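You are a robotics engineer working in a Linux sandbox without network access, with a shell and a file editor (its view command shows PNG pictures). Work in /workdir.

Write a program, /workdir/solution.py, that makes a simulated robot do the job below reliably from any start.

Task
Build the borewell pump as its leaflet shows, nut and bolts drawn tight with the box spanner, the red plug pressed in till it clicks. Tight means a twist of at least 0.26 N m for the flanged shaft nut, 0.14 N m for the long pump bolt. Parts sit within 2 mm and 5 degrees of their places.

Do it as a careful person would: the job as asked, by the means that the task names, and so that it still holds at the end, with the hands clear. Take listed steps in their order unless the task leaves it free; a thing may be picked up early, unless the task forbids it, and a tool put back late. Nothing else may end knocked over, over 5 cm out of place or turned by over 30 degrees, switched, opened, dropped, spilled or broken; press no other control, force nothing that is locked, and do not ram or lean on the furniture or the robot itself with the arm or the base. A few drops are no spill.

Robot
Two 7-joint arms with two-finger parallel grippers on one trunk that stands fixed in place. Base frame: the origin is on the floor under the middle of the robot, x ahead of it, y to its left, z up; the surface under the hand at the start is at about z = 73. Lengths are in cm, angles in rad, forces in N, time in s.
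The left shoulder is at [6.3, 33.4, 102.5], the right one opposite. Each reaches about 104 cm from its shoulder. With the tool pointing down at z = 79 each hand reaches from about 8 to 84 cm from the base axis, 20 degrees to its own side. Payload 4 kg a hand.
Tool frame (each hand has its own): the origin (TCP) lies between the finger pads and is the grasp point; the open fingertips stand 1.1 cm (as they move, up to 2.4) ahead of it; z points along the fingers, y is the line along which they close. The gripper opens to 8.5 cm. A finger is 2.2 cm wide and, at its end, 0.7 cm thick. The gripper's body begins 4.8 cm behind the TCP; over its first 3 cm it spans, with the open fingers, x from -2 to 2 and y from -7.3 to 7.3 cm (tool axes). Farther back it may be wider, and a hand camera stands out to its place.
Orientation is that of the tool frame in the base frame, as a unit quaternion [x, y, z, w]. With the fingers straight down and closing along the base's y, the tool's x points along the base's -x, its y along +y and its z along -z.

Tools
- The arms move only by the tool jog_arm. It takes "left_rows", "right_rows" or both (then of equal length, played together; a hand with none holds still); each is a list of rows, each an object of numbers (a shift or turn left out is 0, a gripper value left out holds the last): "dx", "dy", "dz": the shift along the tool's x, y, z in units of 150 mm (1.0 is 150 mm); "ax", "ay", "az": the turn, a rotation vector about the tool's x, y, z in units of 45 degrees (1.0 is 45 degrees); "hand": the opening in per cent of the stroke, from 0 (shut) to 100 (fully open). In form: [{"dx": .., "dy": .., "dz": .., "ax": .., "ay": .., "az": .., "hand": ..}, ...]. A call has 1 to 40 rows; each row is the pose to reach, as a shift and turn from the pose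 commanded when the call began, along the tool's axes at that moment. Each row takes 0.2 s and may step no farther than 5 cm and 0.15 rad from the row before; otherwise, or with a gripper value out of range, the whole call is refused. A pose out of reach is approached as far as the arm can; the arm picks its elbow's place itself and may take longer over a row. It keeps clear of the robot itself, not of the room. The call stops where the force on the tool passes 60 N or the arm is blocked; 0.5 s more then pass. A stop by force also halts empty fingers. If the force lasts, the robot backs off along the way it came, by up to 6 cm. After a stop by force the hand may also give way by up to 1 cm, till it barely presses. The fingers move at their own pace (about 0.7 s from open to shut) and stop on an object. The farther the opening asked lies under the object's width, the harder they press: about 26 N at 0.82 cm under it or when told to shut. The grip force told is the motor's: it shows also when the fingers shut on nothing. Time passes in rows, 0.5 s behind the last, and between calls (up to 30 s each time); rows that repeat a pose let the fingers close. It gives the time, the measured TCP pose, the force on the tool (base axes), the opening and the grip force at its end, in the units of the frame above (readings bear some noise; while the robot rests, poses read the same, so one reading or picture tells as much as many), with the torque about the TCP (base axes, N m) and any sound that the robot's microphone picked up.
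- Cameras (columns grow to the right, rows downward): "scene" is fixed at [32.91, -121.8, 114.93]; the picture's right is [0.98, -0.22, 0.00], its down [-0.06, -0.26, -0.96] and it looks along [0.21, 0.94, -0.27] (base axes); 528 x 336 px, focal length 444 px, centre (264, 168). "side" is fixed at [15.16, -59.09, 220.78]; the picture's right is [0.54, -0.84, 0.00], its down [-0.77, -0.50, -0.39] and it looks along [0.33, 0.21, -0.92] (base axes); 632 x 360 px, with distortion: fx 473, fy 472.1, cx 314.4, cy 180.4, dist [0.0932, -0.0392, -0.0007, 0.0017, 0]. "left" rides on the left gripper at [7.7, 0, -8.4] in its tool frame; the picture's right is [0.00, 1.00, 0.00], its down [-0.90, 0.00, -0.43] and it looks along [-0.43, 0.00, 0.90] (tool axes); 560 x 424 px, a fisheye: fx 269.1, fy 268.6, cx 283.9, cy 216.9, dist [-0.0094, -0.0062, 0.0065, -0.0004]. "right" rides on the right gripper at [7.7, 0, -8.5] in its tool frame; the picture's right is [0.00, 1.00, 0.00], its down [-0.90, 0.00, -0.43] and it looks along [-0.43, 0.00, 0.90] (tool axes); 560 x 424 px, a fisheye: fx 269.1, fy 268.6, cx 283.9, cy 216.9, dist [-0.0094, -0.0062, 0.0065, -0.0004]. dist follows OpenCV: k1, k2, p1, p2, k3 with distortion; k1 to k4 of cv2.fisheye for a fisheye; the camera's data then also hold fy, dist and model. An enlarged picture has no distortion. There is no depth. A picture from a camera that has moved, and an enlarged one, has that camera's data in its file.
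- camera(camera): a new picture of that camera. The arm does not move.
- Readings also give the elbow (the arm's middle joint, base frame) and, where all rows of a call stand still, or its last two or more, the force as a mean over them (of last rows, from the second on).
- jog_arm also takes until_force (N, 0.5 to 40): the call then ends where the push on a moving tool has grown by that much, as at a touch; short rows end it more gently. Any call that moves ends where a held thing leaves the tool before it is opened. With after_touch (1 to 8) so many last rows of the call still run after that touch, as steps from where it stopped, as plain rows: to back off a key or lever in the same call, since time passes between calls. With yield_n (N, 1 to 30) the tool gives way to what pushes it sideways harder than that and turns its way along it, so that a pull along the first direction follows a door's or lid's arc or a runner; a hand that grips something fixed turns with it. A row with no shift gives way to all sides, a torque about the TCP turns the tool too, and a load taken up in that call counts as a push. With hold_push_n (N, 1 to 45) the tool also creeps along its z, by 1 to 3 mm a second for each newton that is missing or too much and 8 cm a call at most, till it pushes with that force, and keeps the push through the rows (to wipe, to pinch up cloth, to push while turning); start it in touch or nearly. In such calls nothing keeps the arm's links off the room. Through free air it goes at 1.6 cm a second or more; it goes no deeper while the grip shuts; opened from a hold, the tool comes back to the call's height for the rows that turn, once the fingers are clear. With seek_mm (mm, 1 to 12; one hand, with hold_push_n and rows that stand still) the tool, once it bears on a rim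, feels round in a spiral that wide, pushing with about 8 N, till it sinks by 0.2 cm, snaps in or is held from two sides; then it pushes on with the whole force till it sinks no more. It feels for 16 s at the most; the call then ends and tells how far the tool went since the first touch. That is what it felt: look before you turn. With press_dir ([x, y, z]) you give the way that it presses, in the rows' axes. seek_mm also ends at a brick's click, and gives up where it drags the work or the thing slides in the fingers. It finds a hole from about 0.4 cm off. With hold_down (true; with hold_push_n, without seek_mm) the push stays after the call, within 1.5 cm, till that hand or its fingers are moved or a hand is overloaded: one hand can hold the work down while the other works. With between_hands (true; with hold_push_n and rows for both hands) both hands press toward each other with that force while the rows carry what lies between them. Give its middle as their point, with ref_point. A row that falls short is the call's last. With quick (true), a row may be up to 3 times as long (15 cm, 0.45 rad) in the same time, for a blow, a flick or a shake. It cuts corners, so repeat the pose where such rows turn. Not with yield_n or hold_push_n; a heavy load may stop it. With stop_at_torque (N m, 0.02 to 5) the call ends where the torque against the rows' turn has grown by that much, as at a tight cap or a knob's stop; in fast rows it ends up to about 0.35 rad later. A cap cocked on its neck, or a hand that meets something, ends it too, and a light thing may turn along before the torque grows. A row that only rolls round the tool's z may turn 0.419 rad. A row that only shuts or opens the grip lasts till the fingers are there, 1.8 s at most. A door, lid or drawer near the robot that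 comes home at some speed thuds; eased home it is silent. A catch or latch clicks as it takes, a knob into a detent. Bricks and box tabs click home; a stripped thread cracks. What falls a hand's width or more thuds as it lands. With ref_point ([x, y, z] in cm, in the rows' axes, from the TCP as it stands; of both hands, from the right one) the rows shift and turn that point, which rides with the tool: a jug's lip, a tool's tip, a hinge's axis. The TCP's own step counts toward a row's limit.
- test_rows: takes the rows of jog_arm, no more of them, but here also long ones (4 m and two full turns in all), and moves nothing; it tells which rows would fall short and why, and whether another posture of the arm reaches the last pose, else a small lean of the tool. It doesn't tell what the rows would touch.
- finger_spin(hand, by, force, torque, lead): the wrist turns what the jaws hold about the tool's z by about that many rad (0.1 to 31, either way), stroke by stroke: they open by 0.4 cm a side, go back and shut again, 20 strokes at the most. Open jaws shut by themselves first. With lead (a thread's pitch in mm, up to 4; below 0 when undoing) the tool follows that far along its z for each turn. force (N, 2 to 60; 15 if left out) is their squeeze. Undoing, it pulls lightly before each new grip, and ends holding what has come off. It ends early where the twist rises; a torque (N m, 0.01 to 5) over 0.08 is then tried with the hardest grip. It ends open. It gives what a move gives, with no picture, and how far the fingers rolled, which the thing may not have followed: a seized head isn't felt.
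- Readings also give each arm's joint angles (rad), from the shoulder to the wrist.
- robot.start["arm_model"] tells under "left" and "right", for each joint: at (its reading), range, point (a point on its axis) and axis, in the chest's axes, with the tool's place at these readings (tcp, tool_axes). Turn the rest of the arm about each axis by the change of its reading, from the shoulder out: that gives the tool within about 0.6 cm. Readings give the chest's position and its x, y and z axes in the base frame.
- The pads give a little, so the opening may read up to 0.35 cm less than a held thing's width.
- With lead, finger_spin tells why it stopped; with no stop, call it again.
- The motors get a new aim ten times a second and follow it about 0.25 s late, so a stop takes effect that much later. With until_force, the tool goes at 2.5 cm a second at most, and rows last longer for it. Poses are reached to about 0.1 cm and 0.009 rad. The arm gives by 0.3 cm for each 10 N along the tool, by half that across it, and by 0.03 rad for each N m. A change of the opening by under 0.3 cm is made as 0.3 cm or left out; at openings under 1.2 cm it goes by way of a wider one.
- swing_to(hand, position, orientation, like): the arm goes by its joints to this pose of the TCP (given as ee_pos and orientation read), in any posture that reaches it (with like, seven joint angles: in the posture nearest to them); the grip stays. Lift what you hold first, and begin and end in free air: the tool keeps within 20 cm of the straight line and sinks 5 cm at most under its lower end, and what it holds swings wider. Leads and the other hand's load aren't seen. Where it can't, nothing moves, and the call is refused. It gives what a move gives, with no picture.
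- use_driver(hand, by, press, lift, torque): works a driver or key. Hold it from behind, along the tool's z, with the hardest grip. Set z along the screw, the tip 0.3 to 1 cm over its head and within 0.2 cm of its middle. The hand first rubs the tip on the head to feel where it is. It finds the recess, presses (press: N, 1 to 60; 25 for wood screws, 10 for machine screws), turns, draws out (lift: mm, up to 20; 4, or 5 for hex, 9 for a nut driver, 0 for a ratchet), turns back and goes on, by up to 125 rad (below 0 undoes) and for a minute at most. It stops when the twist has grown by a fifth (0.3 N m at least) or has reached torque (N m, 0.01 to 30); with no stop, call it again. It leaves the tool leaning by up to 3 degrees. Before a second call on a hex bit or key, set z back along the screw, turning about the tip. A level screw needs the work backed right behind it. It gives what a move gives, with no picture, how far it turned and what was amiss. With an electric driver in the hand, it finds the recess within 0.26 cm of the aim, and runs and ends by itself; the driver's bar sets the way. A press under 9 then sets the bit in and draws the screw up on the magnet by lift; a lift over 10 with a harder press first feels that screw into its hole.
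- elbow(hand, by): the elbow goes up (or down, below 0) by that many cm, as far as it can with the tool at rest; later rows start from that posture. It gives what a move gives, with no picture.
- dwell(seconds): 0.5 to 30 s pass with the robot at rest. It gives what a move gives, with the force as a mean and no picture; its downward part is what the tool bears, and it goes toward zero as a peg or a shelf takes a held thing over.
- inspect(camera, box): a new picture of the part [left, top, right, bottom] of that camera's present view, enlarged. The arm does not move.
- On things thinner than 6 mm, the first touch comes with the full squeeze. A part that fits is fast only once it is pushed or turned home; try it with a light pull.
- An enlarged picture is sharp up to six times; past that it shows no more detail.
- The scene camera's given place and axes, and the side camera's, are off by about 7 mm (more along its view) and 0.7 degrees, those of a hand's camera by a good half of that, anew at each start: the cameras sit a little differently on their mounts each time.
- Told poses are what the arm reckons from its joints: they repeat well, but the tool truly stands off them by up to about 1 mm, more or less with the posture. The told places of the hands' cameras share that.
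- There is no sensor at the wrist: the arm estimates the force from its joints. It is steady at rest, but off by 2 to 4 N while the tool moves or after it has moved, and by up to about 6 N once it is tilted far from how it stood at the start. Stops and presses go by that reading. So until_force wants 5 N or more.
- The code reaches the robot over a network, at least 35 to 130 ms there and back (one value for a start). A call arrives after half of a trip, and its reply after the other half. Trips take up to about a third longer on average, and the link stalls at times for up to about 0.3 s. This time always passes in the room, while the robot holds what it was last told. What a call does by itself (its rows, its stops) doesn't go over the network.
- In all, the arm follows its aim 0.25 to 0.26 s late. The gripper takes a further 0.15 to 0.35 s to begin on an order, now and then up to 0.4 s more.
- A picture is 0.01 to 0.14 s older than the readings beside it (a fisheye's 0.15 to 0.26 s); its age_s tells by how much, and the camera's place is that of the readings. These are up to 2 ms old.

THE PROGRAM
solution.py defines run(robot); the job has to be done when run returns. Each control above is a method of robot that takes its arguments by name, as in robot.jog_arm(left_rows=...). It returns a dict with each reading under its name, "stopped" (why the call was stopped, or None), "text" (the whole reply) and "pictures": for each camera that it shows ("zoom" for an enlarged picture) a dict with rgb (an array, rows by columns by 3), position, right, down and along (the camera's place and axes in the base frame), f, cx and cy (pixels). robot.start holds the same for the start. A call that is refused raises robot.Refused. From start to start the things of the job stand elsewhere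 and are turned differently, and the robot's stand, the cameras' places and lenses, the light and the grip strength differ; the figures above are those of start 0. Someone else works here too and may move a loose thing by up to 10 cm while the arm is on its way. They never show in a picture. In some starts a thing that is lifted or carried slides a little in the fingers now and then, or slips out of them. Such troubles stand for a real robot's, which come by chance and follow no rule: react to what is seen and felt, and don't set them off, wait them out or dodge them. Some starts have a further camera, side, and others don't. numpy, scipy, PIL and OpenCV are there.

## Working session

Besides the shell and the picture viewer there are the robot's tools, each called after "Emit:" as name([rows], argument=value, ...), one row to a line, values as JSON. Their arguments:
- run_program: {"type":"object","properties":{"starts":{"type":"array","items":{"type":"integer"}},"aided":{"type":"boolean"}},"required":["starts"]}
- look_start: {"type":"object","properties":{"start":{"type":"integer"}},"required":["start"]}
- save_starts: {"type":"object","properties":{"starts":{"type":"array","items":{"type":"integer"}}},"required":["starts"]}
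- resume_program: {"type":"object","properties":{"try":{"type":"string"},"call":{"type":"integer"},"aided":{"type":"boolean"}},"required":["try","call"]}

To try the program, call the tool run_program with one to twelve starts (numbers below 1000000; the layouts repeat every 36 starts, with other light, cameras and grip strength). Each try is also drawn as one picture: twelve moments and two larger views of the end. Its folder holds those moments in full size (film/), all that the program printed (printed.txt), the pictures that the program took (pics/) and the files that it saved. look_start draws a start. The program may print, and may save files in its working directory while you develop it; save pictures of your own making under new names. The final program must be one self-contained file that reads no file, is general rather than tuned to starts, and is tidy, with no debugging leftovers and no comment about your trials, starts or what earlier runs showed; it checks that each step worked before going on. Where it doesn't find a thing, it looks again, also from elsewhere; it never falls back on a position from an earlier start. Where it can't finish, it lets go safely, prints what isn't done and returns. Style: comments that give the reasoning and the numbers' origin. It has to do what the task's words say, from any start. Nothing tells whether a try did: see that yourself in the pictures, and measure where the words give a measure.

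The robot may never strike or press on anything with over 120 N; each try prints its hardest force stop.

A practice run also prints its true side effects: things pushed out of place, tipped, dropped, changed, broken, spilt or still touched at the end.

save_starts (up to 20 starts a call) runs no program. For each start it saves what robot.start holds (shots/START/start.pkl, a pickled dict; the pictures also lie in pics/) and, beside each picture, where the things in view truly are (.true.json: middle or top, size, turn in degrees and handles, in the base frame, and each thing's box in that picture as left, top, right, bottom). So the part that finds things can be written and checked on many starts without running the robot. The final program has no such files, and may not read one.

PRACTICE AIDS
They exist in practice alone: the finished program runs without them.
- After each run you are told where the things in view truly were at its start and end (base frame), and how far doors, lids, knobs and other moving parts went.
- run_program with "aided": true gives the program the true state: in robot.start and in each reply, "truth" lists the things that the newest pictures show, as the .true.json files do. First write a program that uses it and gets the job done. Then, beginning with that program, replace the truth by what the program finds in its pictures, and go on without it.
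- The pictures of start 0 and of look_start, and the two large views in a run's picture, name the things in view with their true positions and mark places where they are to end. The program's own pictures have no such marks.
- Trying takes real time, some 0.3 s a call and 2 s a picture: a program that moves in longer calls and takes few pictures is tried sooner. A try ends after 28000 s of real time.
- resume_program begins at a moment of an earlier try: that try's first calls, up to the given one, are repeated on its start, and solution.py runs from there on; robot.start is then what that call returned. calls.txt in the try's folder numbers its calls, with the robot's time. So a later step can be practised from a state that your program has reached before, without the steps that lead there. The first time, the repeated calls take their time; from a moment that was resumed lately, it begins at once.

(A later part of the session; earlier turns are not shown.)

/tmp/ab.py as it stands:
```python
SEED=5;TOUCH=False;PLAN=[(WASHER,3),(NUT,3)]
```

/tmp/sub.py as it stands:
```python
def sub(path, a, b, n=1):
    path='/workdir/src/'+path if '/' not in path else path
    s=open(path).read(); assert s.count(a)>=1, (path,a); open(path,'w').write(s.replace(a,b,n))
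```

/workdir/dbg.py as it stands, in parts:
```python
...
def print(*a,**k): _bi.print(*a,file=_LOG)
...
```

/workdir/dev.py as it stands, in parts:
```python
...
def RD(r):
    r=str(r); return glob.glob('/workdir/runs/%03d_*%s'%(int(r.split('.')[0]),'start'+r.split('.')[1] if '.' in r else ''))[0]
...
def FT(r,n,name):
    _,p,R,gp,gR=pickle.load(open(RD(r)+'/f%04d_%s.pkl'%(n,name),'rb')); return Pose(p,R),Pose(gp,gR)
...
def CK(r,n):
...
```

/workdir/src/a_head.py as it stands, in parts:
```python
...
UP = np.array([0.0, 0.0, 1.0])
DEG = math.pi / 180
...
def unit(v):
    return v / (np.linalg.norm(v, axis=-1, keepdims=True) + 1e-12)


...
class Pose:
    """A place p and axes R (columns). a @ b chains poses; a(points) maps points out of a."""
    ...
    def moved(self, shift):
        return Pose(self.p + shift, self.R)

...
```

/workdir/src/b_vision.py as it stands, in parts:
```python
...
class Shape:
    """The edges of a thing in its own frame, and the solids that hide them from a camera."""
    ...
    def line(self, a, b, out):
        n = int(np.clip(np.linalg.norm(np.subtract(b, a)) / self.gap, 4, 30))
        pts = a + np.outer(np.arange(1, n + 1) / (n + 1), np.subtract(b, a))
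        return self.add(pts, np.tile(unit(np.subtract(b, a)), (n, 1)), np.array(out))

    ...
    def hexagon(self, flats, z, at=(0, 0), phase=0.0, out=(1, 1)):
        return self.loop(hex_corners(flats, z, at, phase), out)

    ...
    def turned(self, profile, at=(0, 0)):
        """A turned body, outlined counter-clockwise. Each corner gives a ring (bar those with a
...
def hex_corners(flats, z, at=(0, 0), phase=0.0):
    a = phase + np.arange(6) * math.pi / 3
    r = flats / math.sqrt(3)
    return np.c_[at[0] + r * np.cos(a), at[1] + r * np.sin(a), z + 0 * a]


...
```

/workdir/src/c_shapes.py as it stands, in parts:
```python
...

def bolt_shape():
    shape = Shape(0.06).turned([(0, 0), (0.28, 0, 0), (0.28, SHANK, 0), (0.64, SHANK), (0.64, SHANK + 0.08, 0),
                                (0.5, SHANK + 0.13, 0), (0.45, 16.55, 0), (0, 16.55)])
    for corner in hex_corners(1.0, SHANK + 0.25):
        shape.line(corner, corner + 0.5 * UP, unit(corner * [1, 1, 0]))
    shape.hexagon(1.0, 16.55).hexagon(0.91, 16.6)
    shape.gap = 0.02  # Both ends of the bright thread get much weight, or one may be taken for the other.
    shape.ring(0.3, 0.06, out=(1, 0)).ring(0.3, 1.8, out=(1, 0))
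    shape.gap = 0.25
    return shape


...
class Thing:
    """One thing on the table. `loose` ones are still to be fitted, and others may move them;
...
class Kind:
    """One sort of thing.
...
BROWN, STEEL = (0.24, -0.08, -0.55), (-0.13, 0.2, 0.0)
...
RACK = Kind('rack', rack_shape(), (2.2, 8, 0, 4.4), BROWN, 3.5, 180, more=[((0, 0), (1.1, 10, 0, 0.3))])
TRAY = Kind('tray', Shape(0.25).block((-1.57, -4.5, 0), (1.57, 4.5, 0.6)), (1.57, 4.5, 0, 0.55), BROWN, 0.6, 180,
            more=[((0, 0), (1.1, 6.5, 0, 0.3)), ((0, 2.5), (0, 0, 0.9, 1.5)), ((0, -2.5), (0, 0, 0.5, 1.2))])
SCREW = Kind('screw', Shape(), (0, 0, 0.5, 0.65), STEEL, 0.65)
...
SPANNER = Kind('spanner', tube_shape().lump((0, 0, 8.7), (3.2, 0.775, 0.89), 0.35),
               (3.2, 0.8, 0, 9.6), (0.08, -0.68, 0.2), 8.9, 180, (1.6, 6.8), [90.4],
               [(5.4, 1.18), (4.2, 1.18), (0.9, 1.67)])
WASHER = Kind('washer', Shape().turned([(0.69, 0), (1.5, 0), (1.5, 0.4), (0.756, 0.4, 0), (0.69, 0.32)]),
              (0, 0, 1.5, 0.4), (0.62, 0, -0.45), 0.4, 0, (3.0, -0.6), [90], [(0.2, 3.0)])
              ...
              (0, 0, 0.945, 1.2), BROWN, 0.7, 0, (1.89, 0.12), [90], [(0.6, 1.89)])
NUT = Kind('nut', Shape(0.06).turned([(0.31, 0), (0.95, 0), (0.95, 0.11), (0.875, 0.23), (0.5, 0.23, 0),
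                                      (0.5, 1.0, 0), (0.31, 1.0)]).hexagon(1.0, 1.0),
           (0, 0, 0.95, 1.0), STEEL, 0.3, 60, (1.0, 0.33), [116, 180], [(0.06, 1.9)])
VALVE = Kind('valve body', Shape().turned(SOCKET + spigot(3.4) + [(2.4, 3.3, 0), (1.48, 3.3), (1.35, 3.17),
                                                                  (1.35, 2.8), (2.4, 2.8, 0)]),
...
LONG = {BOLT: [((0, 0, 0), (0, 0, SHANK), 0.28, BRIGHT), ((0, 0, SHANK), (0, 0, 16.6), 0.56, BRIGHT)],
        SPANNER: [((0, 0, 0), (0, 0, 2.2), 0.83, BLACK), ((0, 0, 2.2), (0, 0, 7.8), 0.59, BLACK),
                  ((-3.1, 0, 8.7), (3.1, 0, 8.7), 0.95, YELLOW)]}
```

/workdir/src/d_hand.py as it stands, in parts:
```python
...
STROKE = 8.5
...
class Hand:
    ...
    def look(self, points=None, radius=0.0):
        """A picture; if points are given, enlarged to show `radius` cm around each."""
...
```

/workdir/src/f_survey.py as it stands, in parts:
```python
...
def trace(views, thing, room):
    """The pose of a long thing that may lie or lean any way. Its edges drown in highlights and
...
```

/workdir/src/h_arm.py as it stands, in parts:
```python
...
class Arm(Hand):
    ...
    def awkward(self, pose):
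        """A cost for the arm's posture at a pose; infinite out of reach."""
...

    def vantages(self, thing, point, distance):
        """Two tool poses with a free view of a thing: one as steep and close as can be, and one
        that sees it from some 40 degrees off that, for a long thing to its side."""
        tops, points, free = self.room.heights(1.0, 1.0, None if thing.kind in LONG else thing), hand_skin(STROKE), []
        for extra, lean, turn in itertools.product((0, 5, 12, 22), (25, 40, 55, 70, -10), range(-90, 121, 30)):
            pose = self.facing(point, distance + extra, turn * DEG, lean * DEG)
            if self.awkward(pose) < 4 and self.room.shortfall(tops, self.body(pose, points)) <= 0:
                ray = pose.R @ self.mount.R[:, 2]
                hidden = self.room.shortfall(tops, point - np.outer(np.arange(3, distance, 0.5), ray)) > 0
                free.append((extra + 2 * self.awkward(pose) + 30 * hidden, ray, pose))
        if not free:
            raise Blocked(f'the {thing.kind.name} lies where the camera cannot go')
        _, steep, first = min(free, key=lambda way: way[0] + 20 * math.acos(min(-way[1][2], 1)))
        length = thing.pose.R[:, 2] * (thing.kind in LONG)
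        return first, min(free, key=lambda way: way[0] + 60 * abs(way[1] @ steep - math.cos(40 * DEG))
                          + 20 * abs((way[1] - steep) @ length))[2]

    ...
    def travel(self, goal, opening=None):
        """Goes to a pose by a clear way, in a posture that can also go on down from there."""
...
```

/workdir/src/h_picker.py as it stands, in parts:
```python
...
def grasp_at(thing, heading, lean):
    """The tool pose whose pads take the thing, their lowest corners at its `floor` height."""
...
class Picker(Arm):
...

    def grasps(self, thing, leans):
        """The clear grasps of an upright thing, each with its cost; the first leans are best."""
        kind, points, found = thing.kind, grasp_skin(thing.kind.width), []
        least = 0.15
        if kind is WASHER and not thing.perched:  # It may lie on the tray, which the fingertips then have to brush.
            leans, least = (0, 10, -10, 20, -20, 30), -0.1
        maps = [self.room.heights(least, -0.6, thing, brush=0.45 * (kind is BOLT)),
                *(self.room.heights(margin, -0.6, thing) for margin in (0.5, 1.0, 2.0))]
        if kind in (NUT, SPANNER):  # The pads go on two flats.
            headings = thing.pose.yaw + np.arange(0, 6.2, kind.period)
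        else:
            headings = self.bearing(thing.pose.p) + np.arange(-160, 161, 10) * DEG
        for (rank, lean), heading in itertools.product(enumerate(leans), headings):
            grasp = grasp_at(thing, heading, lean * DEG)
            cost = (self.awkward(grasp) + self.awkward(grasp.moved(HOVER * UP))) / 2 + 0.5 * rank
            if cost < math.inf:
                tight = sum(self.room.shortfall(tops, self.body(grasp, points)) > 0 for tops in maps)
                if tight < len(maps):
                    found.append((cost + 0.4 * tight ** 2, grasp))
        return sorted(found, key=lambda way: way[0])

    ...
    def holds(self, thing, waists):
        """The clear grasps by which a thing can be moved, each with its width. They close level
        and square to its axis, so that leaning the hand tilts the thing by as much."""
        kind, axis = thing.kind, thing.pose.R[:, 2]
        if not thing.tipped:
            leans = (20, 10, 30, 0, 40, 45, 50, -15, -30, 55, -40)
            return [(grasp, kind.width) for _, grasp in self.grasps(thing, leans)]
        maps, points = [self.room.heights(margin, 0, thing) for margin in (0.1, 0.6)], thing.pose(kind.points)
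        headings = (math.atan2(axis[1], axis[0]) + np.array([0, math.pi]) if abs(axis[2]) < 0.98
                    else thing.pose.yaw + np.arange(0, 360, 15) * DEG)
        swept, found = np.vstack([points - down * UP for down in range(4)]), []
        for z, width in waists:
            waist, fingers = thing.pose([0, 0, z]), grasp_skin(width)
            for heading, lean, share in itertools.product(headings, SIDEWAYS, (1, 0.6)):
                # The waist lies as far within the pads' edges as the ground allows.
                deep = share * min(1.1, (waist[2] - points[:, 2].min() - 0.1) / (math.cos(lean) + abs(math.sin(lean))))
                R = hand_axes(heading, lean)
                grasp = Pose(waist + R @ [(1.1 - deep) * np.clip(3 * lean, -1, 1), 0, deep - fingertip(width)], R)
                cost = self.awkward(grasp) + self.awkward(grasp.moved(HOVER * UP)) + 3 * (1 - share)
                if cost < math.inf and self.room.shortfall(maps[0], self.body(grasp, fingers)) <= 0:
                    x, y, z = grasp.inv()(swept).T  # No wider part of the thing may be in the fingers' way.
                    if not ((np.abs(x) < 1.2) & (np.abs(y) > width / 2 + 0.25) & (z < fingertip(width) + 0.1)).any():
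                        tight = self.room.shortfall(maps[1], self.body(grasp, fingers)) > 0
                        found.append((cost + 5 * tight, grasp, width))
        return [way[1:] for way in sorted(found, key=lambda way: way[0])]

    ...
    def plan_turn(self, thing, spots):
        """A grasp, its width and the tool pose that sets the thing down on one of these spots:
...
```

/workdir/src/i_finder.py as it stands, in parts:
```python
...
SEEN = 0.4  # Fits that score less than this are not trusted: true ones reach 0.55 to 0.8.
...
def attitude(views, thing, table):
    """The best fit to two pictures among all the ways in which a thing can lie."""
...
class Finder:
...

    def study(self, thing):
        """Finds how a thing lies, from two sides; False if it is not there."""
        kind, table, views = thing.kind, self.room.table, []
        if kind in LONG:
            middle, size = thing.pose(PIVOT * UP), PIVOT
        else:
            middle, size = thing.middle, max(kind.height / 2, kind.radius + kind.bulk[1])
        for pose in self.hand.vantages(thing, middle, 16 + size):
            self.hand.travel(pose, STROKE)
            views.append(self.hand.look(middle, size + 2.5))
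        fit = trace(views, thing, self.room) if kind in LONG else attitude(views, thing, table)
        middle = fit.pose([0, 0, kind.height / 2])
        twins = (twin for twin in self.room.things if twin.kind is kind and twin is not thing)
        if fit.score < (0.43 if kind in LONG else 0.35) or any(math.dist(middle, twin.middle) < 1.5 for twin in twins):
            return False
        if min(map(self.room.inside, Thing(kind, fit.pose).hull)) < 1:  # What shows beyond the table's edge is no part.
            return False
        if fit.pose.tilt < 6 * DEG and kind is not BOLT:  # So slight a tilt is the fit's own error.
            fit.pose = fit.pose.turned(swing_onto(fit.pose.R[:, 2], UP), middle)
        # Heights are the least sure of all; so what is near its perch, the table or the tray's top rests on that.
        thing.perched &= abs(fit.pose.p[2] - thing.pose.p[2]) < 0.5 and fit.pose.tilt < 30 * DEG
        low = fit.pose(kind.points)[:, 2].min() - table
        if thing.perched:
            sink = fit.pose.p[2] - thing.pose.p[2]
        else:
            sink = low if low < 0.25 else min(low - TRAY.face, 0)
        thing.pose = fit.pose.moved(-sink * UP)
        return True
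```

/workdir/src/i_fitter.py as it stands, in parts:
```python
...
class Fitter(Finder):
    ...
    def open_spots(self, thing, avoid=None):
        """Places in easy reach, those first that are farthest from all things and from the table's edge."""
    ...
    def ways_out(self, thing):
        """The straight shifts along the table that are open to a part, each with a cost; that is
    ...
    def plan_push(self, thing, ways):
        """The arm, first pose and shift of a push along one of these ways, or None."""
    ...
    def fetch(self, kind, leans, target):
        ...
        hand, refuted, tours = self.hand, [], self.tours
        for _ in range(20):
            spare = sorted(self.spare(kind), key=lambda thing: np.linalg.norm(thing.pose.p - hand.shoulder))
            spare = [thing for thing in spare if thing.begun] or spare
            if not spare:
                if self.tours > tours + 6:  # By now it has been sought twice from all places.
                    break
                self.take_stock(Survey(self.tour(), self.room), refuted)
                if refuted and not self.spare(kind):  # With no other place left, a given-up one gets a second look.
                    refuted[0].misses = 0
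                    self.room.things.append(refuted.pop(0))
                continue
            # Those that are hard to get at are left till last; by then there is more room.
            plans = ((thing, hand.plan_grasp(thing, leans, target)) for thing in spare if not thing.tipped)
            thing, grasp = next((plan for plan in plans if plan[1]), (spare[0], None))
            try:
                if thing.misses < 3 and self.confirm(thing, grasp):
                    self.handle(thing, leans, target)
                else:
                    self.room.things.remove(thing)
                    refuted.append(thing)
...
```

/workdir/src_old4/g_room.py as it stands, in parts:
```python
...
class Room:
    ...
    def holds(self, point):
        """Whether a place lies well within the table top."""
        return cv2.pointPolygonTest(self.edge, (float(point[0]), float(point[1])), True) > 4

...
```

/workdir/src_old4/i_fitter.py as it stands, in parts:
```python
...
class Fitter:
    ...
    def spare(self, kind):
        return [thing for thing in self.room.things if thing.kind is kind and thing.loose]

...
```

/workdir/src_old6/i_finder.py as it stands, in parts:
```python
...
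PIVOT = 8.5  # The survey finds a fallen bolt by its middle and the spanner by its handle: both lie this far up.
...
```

```bash
cd /workdir; python3 - <<'EOF'
from sub import sub
sub('c_shapes.py', """NUT = Kind('nut', Shape(0.06).turned([(0.31, 0), (0.95, 0), (0.95, 0.11), (0.875, 0.23), (0.5, 0.23, 0),
                                      (0.5, 1.0, 0), (0.31, 1.0)]).hexagon(1.0, 1.0),
           (0, 0, 0.95, 1.0), STEEL, 0.3, 60, (1.0, 0.33), [116, 180], [(0.06, 1.9)])
""", """NUT = Kind('nut', nut_shape(), (0, 0, 0.95, 1.0), STEEL, 0.3, 60, (1.0, 0.33), [116, 180], [(0.06, 1.9)])
""")
sub('c_shapes.py', """def bolt_shape():
""", """def nut_shape():
    shape = Shape(0.06).turned([(0.31, 0.08), (0.39, 0), (0.95, 0), (0.95, 0.11), (0.875, 0.23), (0.5, 0.23, 0),
                                (0.5, 0.6, 0), (0.5, 1.0, 0), (0.31, 1.0)])
    for corner in hex_corners(1.0, 0.23):
        shape.line(corner, corner + 0.77 * UP, unit(corner * [1, 1, 0]))
    return shape.hexagon(1.0, 1.0)


def bolt_shape():
""")
sub('h_arm.py', '''    def vantages(self, thing, point, distance):
        """Two tool poses with a free view of a thing: one as steep and close as can be, and one
        that sees it from some 40 degrees off that, for a long thing to its side."""''', '''    def vantages(self, thing, point, distance, earlier):
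        """Two tool poses with a free view of a thing, if possible other than the earlier views: one as
        steep and close as can be, and one from some 40 degrees off that, for a long thing to its side."""''')
sub('h_arm.py', """                free.append((extra + 2 * self.awkward(pose) + 30 * hidden, ray, pose))
""", """                had = any(ray @ view.cam.R[:, 2] > 0.95 for view in earlier)
                free.append((extra + 2 * self.awkward(pose) + 30 * hidden + 15 * had, ray, pose))
""")
sub('i_finder.py', '''    def study(self, thing):
        """Finds how a thing lies, from two sides; False if it is not there."""
        kind, table, views = thing.kind, self.room.table, []
        if kind in LONG:
            middle, size = thing.pose(PIVOT * UP), PIVOT
        else:
            middle, size = thing.middle, max(kind.height / 2, kind.radius + kind.bulk[1])
        for pose in self.hand.vantages(thing, middle, 16 + size):
            self.hand.travel(pose, STROKE)
            views.append(self.hand.look(middle, size + 2.5))
        fit = trace(views, thing, self.room) if kind in LONG else attitude(views, thing, table)
''', '''    def two_views(self, thing, point, earlier=()):
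        kind, views = thing.kind, []
        size = PIVOT if kind in LONG else max(kind.height / 2, kind.radius + kind.bulk[1])
        for pose in self.hand.vantages(thing, point, 16 + size, earlier):
            self.hand.travel(pose, STROKE)
            views.append(self.hand.look(point, size + 2.5))
        return views

    def study(self, thing):
        """Finds how a thing lies, from two sides; False if it is not there."""
        kind, table = thing.kind, self.room.table
        views = self.two_views(thing, thing.pose(PIVOT * UP) if kind in LONG else thing.middle)
        fit = trace(views, thing, self.room) if kind in LONG else attitude(views, thing, table)
        if kind not in LONG and 0.27 < fit.score < SEEN:  # In doubt, that place is looked at from two more sides.
            maybe = Thing(kind, fit.pose)
            fit = max(fit, attitude(self.two_views(thing, maybe.middle, views), maybe, table), key=lambda f: f.score)
''')
EOF
cat > t25.py <<'EOF'
from dev import *
def setup(r,kind,pose):
    ck=sorted(int(os.path.basename(p)[2:-4]) for p in glob.glob(RD(r)+'/ck*.txt'))[0]; f=CK(r,ck)
    f.room.things=[t for t in f.room.things if t.kind is not kind and not(kind is NUT and t.kind is WASHER)]; th=Thing(kind,pose,loose=True); f.room.things.append(th); return f,th
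f,th=setup('73.76',NUT,FT('73.76',701,'NUT')[0]); print(th.pose.p,th.pose.tilt/DEG,f.room.table)
print([(t.kind.name,t.pose.p.round(1)) for t in f.room.things if t.kind in(SCREW,TRAY,RACK)])
for arm in (f.hand,f.left): print(len(arm.grasps(th,(0,))),len(arm.holds(th,NUT.waists)),bool(arm.plan_turn(th,f.open_spots(th))))
f,th=setup('73.12',WASHER,Pose([67.37,-7.38,73.1])); th.pose.p[2]=f.room.table
print([(t.kind.name,t.pose.p.round(1)) for t in f.room.things if t.kind in(SCREW,TRAY,RACK,SPANNER,NUT)])
for arm in (f.hand,f.left): print(len(arm.grasps(th,(0,))),len(arm.holds(th,WASHER.waists)),bool(arm.plan_turn(th,f.open_spots(th))))
ways=f.ways_out(th); print([(round(c),s.round(1)) for c,s in ways[:6]]); print(f.plan_push(th,ways))
EOF
python3 t25.py; sed -n 60,92p src/g_room.py
```

```text
[ 68.456 -16.429  73.376] 15.343586520192249 73.00615780807398
[('rack', array([76.9, -6.4, 73. ])), ('tray', array([ 68.7, -10.9,  73. ])), ('screw', array([ 76.9, -15.5,  73. ])), ('screw', array([77. ,  2.7, 73. ])), ('screw', array([ 68.7, -16.5,  73. ])), ('screw', array([68.7, -5.3, 73. ]))]
   turn right nut tilt 15 -> 0 lean 6 -> 20 head 117 turn 90 at [ 53.131 -10.612] drop 0.0
0 2 True
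0 0 False
[('rack', array([71.9, -1.5, 73.1])), ('tray', array([63.6, -6. , 73.1])), ('screw', array([ 71.9, -10.6,  73.1])), ('screw', array([71.9,  7.6, 73.1])), ('screw', array([ 63.7, -11.6,  73.1])), ('screw', array([63.5, -0.4, 73.1])), ('spanner', array([71.8, -6.2, 73.5])), ('nut', array([63.6, -8.5, 74.3]))]
0 0 False
0 0 False
[(-8, array([-1.2, -6.9,  0. ])), (-8, array([-0., -7.,  0.])), (-8, array([ 1.2, -6.9,  0. ])), (-7, array([ 0.9, -4.9,  0. ])), (-6, array([-1.6, -8.9,  0. ])), (-6, array([-0., -9.,  0.]))]
None
        self.table = 73.0  # As told; the base's measured place replaces it.
        self.edge = None  # The outline of the table top, as far as it was seen.
        self.things = []
        self.dropped = set()  # Kinds of which a part has fallen, and so may lie any way up.

    def inside(self, point):
        """How far a place lies within the table top."""
        return cv2.pointPolygonTest(self.edge, (float(point[0]), float(point[1])), True)

    def heights(self, margin, floor=0.0, but=None, brush=0.0):
        """The map, with each thing grown by a margin and nothing lower than `floor` over the table.
        Tall things are grown wider still: they may lean by 2 degrees. The bolts in the rack are
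        made thinner by `brush`: one that is brushed merely tips in its hole."""
        tops = np.full(self.CELLS, self.table + floor, np.float32)
        blocks = []
        for thing in (thing for thing in self.things if thing is not but):
            for pose, bulk in thing.blocks:
                sway = 0.035 * max(bulk[3] * pose.R[2, 2] - 5, 0)
                foot = outline(bulk, margin + sway - brush * (thing.kind is BOLT and thing.perched))
                blocks.append(pose(np.vstack([foot - margin * UP, foot + (bulk[3] + margin) * UP])))
        for corners in sorted(blocks, key=lambda corners: corners[:, 2].max()):
            if corners[:, 2].max() > self.table + floor:
                blank(tops, (corners[:, :2] - self.CORNER) / GRAIN, corners[:, 2].max())
        return tops

    def clearance(self, tops, points):
        """How high each point is over the map."""
        cells = np.clip(np.rint((points[..., :2] - self.CORNER) / GRAIN), 0, np.array(self.CELLS[::-1]) - 1).astype(int)
        return points[..., 2] - tops[cells[..., 1], cells[..., 0]]

    def shortfall(self, tops, points):
        """By how much the points have to rise to clear the map."""
        return -self.clearance(tops, points).min()
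```

```bash
cd /workdir; python3 - <<'EOF'
from sub import sub
sub('h_picker.py', '''    def grasps(self, thing, leans):
''', '''    def grasps(self, thing, leans, rise=0.0):
''')
sub('h_picker.py', '''            grasp = grasp_at(thing, heading, lean * DEG)
''', '''            grasp = grasp_at(thing, heading, lean * DEG).moved(rise * UP)
''')
sub('h_picker.py', '''            return [(grasp, kind.width) for _, grasp in self.grasps(thing, leans)]
''', '''            # Next to something low, such as a screw's head, the pads take it 3 mm higher up.
            grasps = self.grasps(thing, leans) or self.grasps(thing, leans, 0.3 * (kind is not WASHER))
            return [(grasp, kind.width) for _, grasp in grasps]
''')
sub('i_fitter.py', '''                if refuted and not self.spare(kind):  # With no other place left, a given-up one gets a second look.
                    refuted[0].misses = 0
                    self.room.things.append(refuted.pop(0))
''', '''                if refuted and not self.spare(kind):  # With no other place left, a given-up one gets a second look.
                    refuted.sort(key=lambda thing: -thing.misses)  # Those first where the jaws have been tried.
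                    refuted[0].misses = 0
                    self.room.things.append(refuted.pop(0))
''')
EOF
grep -n "misses" src/*.py | cut -c1-140; echo "SEED=5;TOUCH=False;PLAN=[(NUT,5)]" > /tmp/ab.py; ./mk.sh dbg.py /tmp/ab.py ex13.py
```

```text
src/b_vision.py:293:        rows, normals, misses, weights, gates = [], [], [], [], []
src/b_vision.py:302:            misses.append(miss)
src/b_vision.py:307:        J, miss, weight, gate = np.vstack(rows) @ spread, *map(np.concatenate, (misses, weights, gates))
src/c_shapes.py:96:    begun, misses = False, 0
src/h_picker.py:155:        thing.misses += 1
src/h_picker.py:186:            thing.misses += 1
src/i_fitter.py:92:            thing.misses += 1
src/i_fitter.py:138:            thing.misses += 1
src/i_fitter.py:146:        if kind in LONG and (score > SEEN or thing.perched and not thing.misses and not thing.begun):
src/i_fitter.py:162:            thing.misses += 1  # A bolt that stands can be neither turned nor pushed.
src/i_fitter.py:177:                    refuted.sort(key=lambda thing: -thing.misses)  # Those first where the jaws have been tried.
src/i_fitter.py:178:                    refuted[0].misses = 0
src/i_fitter.py:185:                if thing.misses < 3 and self.confirm(thing, grasp):
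2400 solution.py
```

Emit:
run_program(starts=[12,76,85,17])

```text
start 12: the program ran to its end; ended at 1346 s after 497 calls; force stops 0; side effects: none; picture: runs/074_start12/film.png
truly, at the start (base frame, cm): fibre thrust washer middle [63.7, -3.8, 74.7], turned -90.0 degrees; black stage impeller middle [47.2, 12.9, 74.0], turned 99.0 degrees; cream diffuser bowl middle [47.2, -22.3, 74.2], turned 161.0 degrees; black stage impeller middle [35.3, -14.4, 74.0], turned 119.0 degrees; cream diffuser bowl middle [73.2, -45.1, 74.2], turned 67.0 degrees; black stage impeller middle [54.5, -12.0, 74.0], turned -135.0 degrees; cream diffuser bowl middle [67.6, -35.0, 74.2], turned 179.0 degrees; black stage impeller middle [47.5, 4.6, 74.0], turned 113.0 degrees; cream diffuser bowl middle [71.1, -66.7, 74.2], turned 22.0 degrees; bronze shaft sleeve middle [74.8, -18.7, 73.6], turned -38.0 degrees; grey valve body middle [39.8, -66.9, 74.9], turned 88.0 degrees; blue valve poppet middle [42.8, -9.2, 74.3], turned -110.0 degrees; brass discharge head middle [58.1, -38.1, 75.1], turned -175.0 degrees; flanged shaft nut middle [63.7, -8.5, 74.7], turned -90.0 degrees; long pump bolt middle [71.8, 4.5, 81.7], turned -90.0 degrees; long pump bolt middle [72.2, 0.4, 81.7], turned -90.0 degrees
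truly, at the end (base frame, cm): fibre thrust washer middle [63.7, -3.6, 74.7], turned -89.0 degrees; black stage impeller middle [47.2, 12.9, 74.0], turned 99.0 degrees; cream diffuser bowl middle [47.2, -22.3, 74.2], turned 161.0 degrees; black stage impeller middle [35.3, -14.4, 74.0], turned 119.0 degrees; cream diffuser bowl middle [73.2, -45.1, 74.2], turned 67.0 degrees; black stage impeller middle [33.9, 0.4, 74.0], turned -79.0 degrees; cream diffuser bowl middle [67.6, -35.0, 74.2], turned 179.0 degrees; black stage impeller middle [47.5, 4.6, 74.0], turned 113.0 degrees; cream diffuser bowl middle [71.1, -66.7, 74.2], turned 22.0 degrees; bronze shaft sleeve middle [74.8, -18.7, 73.6], turned -38.0 degrees; grey valve body middle [39.8, -66.9, 74.9], turned 88.0 degrees; blue valve poppet middle [42.8, -9.2, 74.3], turned -110.0 degrees; brass discharge head middle [58.1, -38.1, 75.1], turned -175.0 degrees; flanged shaft nut middle [65.0, -5.6, 74.6], turned 25.0 degrees; long pump bolt middle [71.8, 4.5, 81.7], turned -90.0 degrees; long pump bolt middle [72.2, 0.4, 81.7], turned -90.0 degrees
failed ['the nut could not be found and taken']

start 76: the program ran to its end; ended at 1416 s after 574 calls; force stops 0; side effects: none; picture: runs/074_start76/film.png
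truly, at the start (base frame, cm): fibre thrust washer middle [68.7, -8.8, 74.7], turned -90.0 degrees; black stage impeller middle [67.0, 3.2, 74.0], turned 8.0 degrees; cream diffuser bowl middle [47.4, -57.8, 74.2], turned 60.0 degrees; black stage impeller middle [58.7, 11.5, 74.0], turned 17.0 degrees; cream diffuser bowl middle [46.2, -74.6, 74.2], turned -132.0 degrees; black stage impeller middle [72.8, -40.4, 74.0], turned 0.0 degrees; cream diffuser bowl middle [44.2, -36.1, 74.2], turned 10.0 degrees; black stage impeller middle [51.3, -28.0, 74.0], turned 104.0 degrees; cream diffuser bowl middle [83.8, -61.2, 74.2], turned 82.0 degrees; bronze shaft sleeve middle [71.2, -20.0, 73.6], turned 14.0 degrees; grey valve body middle [51.2, -45.3, 74.9], turned -166.0 degrees; blue valve poppet middle [57.1, 1.0, 74.3], turned 69.0 degrees; brass discharge head middle [68.7, -61.7, 75.1], turned 88.0 degrees; flanged shaft nut middle [68.7, -13.5, 74.7], turned -90.0 degrees; long pump bolt middle [76.8, -0.5, 81.7], turned -90.0 degrees; long pump bolt middle [77.2, -4.6, 81.7], turned -90.0 degrees
truly, at the end (base frame, cm): fibre thrust washer middle [68.7, -8.8, 74.7], turned -90.0 degrees; black stage impeller middle [67.0, 3.2, 74.0], turned 8.0 degrees; cream diffuser bowl middle [47.4, -57.8, 74.2], turned 60.0 degrees; black stage impeller middle [58.7, 11.5, 74.0], turned 17.0 degrees; cream diffuser bowl middle [46.2, -74.6, 74.2], turned -132.0 degrees; black stage impeller middle [72.8, -40.4, 74.0], turned 0.0 degrees; cream diffuser bowl middle [44.2, -36.1, 74.2], turned 10.0 degrees; black stage impeller middle [51.3, -28.0, 74.0], turned 104.0 degrees; cream diffuser bowl middle [83.8, -61.2, 74.2], turned 82.0 degrees; bronze shaft sleeve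 middle [71.2, -20.0, 73.6], turned 14.0 degrees; grey valve body middle [51.2, -45.3, 74.9], turned -166.0 degrees; blue valve poppet middle [57.1, 1.0, 74.3], turned 69.0 degrees; brass discharge head middle [68.7, -61.7, 75.1], turned 88.0 degrees; flanged shaft nut middle [53.1, -10.6, 73.5], turned -4.0 degrees; long pump bolt middle [76.8, -0.5, 81.7], turned -90.0 degrees; long pump bolt middle [77.2, -4.6, 81.7], turned -90.0 degrees
failed []

start 85: the program ran to its end; ended at 1302 s after 619 calls; force stops 0; side effects: none; picture: runs/074_start85/film.png
truly, at the start (base frame, cm): fibre thrust washer middle [63.7, -3.8, 74.7], turned -90.0 degrees; black stage impeller middle [55.7, -12.9, 74.0], turned -96.0 degrees; cream diffuser bowl middle [69.3, -28.1, 74.2], turned 136.0 degrees; black stage impeller middle [43.7, 7.2, 74.0], turned 103.0 degrees; cream diffuser bowl middle [51.9, -39.4, 74.2], turned 64.0 degrees; black stage impeller middle [44.5, -14.5, 74.0], turned -41.0 degrees; cream diffuser bowl middle [42.2, -61.2, 74.2], turned 176.0 degrees; black stage impeller middle [56.2, 0.2, 74.0], turned -157.0 degrees; cream diffuser bowl middle [67.7, -37.1, 74.2], turned 84.0 degrees; bronze shaft sleeve middle [58.2, 12.1, 73.6], turned 4.0 degrees; grey valve body middle [37.2, -40.8, 74.9], turned 133.0 degrees; blue valve poppet middle [42.7, -2.5, 74.3], turned -107.0 degrees; brass discharge head middle [62.5, -45.0, 75.1], turned 1.0 degrees; flanged shaft nut middle [63.7, -8.5, 74.7], turned -90.0 degrees; long pump bolt middle [71.8, 4.5, 81.7], turned -90.0 degrees; long pump bolt middle [72.2, 0.4, 81.7], turned -90.0 degrees
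truly, at the end (base frame, cm): fibre thrust washer middle [63.7, -3.8, 74.7], turned -90.0 degrees; black stage impeller middle [33.8, -11.1, 74.0], turned -80.0 degrees; cream diffuser bowl middle [41.2, -28.3, 74.2], turned 170.0 degrees; black stage impeller middle [43.7, 7.2, 74.0], turned 103.0 degrees; cream diffuser bowl middle [51.9, -39.4, 74.2], turned 64.0 degrees; black stage impeller middle [44.5, -14.5, 74.0], turned -41.0 degrees; cream diffuser bowl middle [42.2, -61.2, 74.2], turned 176.0 degrees; black stage impeller middle [56.2, 0.2, 74.0], turned -157.0 degrees; cream diffuser bowl middle [67.7, -37.1, 74.2], turned 84.0 degrees; bronze shaft sleeve middle [58.2, 12.1, 73.6], turned 4.0 degrees; grey valve body middle [37.2, -40.8, 74.9], turned 133.0 degrees; blue valve poppet middle [42.7, -2.5, 74.3], turned -107.0 degrees; brass discharge head middle [62.5, -45.0, 75.1], turned 1.0 degrees; flanged shaft nut middle [32.2, 6.5, 73.5], turned 93.0 degrees; long pump bolt middle [71.8, 4.5, 81.7], turned -90.0 degrees; long pump bolt middle [72.2, 0.4, 81.7], turned -90.0 degrees
EXC Blocked('there is no clear way for the arm')

start 17: the program ran to its end; ended at 1058 s after 565 calls; force stops 0; side effects: none; picture: runs/074_start17/film.png
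truly, at the start (base frame, cm): fibre thrust washer middle [63.7, -3.8, 74.7], turned -90.0 degrees; black stage impeller middle [48.9, -7.8, 74.0], turned -158.0 degrees; cream diffuser bowl middle [36.4, -21.8, 74.2], turned 173.0 degrees; black stage impeller middle [38.3, -4.0, 74.0], turned 84.0 degrees; cream diffuser bowl middle [40.5, -52.3, 74.2], turned 7.0 degrees; black stage impeller middle [55.0, 7.2, 74.0], turned -98.0 degrees; cream diffuser bowl middle [67.0, -29.8, 74.2], turned -72.0 degrees; black stage impeller middle [66.5, -20.5, 74.0], turned -39.0 degrees; cream diffuser bowl middle [45.2, -23.1, 74.2], turned 33.0 degrees; bronze shaft sleeve middle [66.2, 11.1, 73.6], turned -147.0 degrees; grey valve body middle [52.8, -46.8, 74.9], turned -127.0 degrees; blue valve poppet middle [47.2, 14.3, 74.3], turned -144.0 degrees; brass discharge head middle [47.4, -35.0, 75.1], turned 14.0 degrees; flanged shaft nut middle [63.7, -8.5, 74.7], turned -90.0 degrees; long pump bolt middle [71.8, 4.5, 81.7], turned -90.0 degrees; long pump bolt middle [72.2, 0.4, 81.7], turned -90.0 degrees
truly, at the end (base frame, cm): fibre thrust washer middle [63.7, -3.8, 74.7], turned -90.0 degrees; black stage impeller middle [48.9, -7.8, 74.0], turned -158.0 degrees; cream diffuser bowl middle [36.4, -21.8, 74.2], turned 173.0 degrees; black stage impeller middle [38.3, -4.0, 74.0], turned 84.0 degrees; cream diffuser bowl middle [40.5, -52.3, 74.2], turned 7.0 degrees; black stage impeller middle [55.0, 7.2, 74.0], turned -98.0 degrees; cream diffuser bowl middle [67.0, -29.8, 74.2], turned -72.0 degrees; black stage impeller middle [66.5, -20.5, 74.0], turned -39.0 degrees; cream diffuser bowl middle [45.2, -23.1, 74.2], turned 33.0 degrees; bronze shaft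 sleeve middle [66.2, 11.1, 73.6], turned -147.0 degrees; grey valve body middle [52.8, -46.8, 74.9], turned -127.0 degrees; blue valve poppet middle [47.2, 14.3, 74.3], turned -144.0 degrees; brass discharge head middle [47.4, -35.0, 75.1], turned 14.0 degrees; flanged shaft nut middle [32.8, 6.4, 73.5], turned 150.0 degrees; long pump bolt middle [71.8, 4.5, 81.7], turned -90.0 degrees; long pump bolt middle [72.2, 0.4, 81.7], turned -90.0 degrees
EXC Blocked('there is no clear way for the arm')
```

```bash
cd /workdir; for s in 85 17 12; do echo "=== $s"; grep -E "DROP|GOT|FAILED|Traceback|EXC|File " runs/074_start$s/log.txt | tail -20 | cut -c1-200; done; cat ex13.py
```

```text
=== 85
DROP nut [-2.572 -3.451  6.967]
GOT nut 1 calls 78 held 0.99
DROP nut [-1.682 -4.335  5.503]
GOT nut 2 calls 81 held 0.99
DROP nut [-0.576 -1.112  6.418]
GOT nut 3 calls 16 held 0.99
DROP nut [-1.559 -4.416  5.442]
GOT nut 4 calls 52 held 0.99
DROP nut [-0.616 -0.632  6.047]
FAILED nut the nut could not be found and taken
Traceback (most recent call last):
  File "solution.py", line 2396, in run
  File "solution.py", line 2370, in cycle
  File "solution.py", line 1908, in fetch
Traceback (most recent call last):
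  File "solution.py", line 2360, in run
  File "solution.py", line 2398, in run
    print('FAILED',kind.name,e); bad.append(str(e)); f.hand.retire()
  File "solution.py", line 1525, in retire
  File "solution.py", line 1276, in travel
=== 17
GOT nut 0 calls 16 held 0.99
DROP nut [ 0.138 -0.624  4.53 ]
GOT nut 1 calls 75 held 0.99
DROP nut [-1.668 -4.26   6.09 ]
GOT nut 2 calls 52 held 0.99
DROP nut [-1.643 -3.729  5.117]
GOT nut 3 calls 96 held 0.99
DROP nut [-1.534 -2.85   5.375]
FAILED nut the nut could not be found and taken
Traceback (most recent call last):
  File "solution.py", line 2396, in run
  File "solution.py", line 2370, in cycle
  File "solution.py", line 1908, in fetch
Traceback (most recent call last):
  File "solution.py", line 2360, in run
  File "solution.py", line 2398, in run
    print('FAILED',kind.name,e); bad.append(str(e)); f.hand.retire()
  File "solution.py", line 1525, in retire
  File "solution.py", line 1276, in travel
=== 12
GOT nut 0 calls 16 held 1.00
DROP nut [-1.456 -3.314  5.7  ]
GOT nut 1 calls 78 held 1.00
DROP nut [ 0.044 -0.016  6.45 ]
FAILED nut the nut could not be found and taken

def cycle(f,kind,leans,home,reps,rng):
    hand=f.hand; target=f.base@Pose([0,0,21 if kind is BOLT else 15.5])
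    for rep in range(reps+1):
        c=_N['call']
        f.fetch(kind,leans,target)
        print('GOT',kind.name,rep,'calls',_N['call']-c,'held %.2f'%hand.held)
        if rep and kind is not SPANNER: f.sight(hand.delivery(hand.load.pose,target,0),f.pump,[f.base])
        if rep==reps:
            if kind is SPANNER: f.put_spanner_back()
            else:
                spot=f.open_spots(Thing(kind,home))[0]; p=hand.upright(Pose(spot+0.8*UP),0); hand.travel(hand.delivery(hand.load.pose,Pose(spot+0.8*UP),0))
                hand.grip(4); hand.load=None; f.wanted.remove(kind); hand.move(hand.pose.moved(4*UP))
            return
        way=unit((f.base.p-home.p)*[1,1,0]); at=home.p+way*rng.uniform(1.2 if kind in LONG else 0,5)+rng.normal(size=3)*[.4,.4,0]+UP*rng.uniform(4.5,7)
        goal=hand.delivery(hand.load.pose,Pose(at),kind.period if kind is SPANNER else 0)
        hand.travel(goal); hand.grip(kind.width+1.5); hand.load=None; hand.travel(hand.pose.moved(2*UP)); print('DROP',kind.name,at-home.p)
        f.room.dropped.add(kind); f.room.things.append(Thing(kind,home,True,True))

@guarded
def run(robot):
    f=Builder(robot); f.start(); f.set_up(); mark(f,'set up'); hand=f.hand
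    rng=np.random.default_rng(int(abs(robot.start['right_ee_pos'][0])*100)+SEED); bad=[]
    if TOUCH:
      spot=f.open_spots(f.spare(WASHER)[0])[0]
      for lean,w in ((0,0),(0,3),(20,3),(50,0.6)):
        R=hand_axes(hand.bearing(spot)+EASY,lean*DEG); low=(hand_skin(w)@R[2]).min(); p=Pose(spot+(0.8-low)*UP,R); hand.travel(p,w); hand.move(p.moved(-1.5*UP),0.1,until_force=6)
        hand.read(robot.dwell(seconds=0.5)); print('TOUCH',lean,w,'%.2f'%(hand.measured(hand_skin(hand.width))[:,2].min()-f.room.table),hand.force); hand.pose=hand.measured; hand.move(p)
    for kind,reps in PLAN:
        leans={WASHER:LEANS,NUT:(0,),SPANNER:(-20,-25,-30),BOLT:(-20,-25,-30,-35,-40)}[kind]
        home=min(f.spare(kind),key=lambda t:np.linalg.norm(t.pose.p-hand.shoulder)).pose
        try: cycle(f,kind,leans,home,reps,rng)
        except (Trouble,robot.Refused) as e:
            print('FAILED',kind.name,e); bad.append(str(e)); f.hand.retire()
        mark(f,kind.name)
    say('failed',bad)
```

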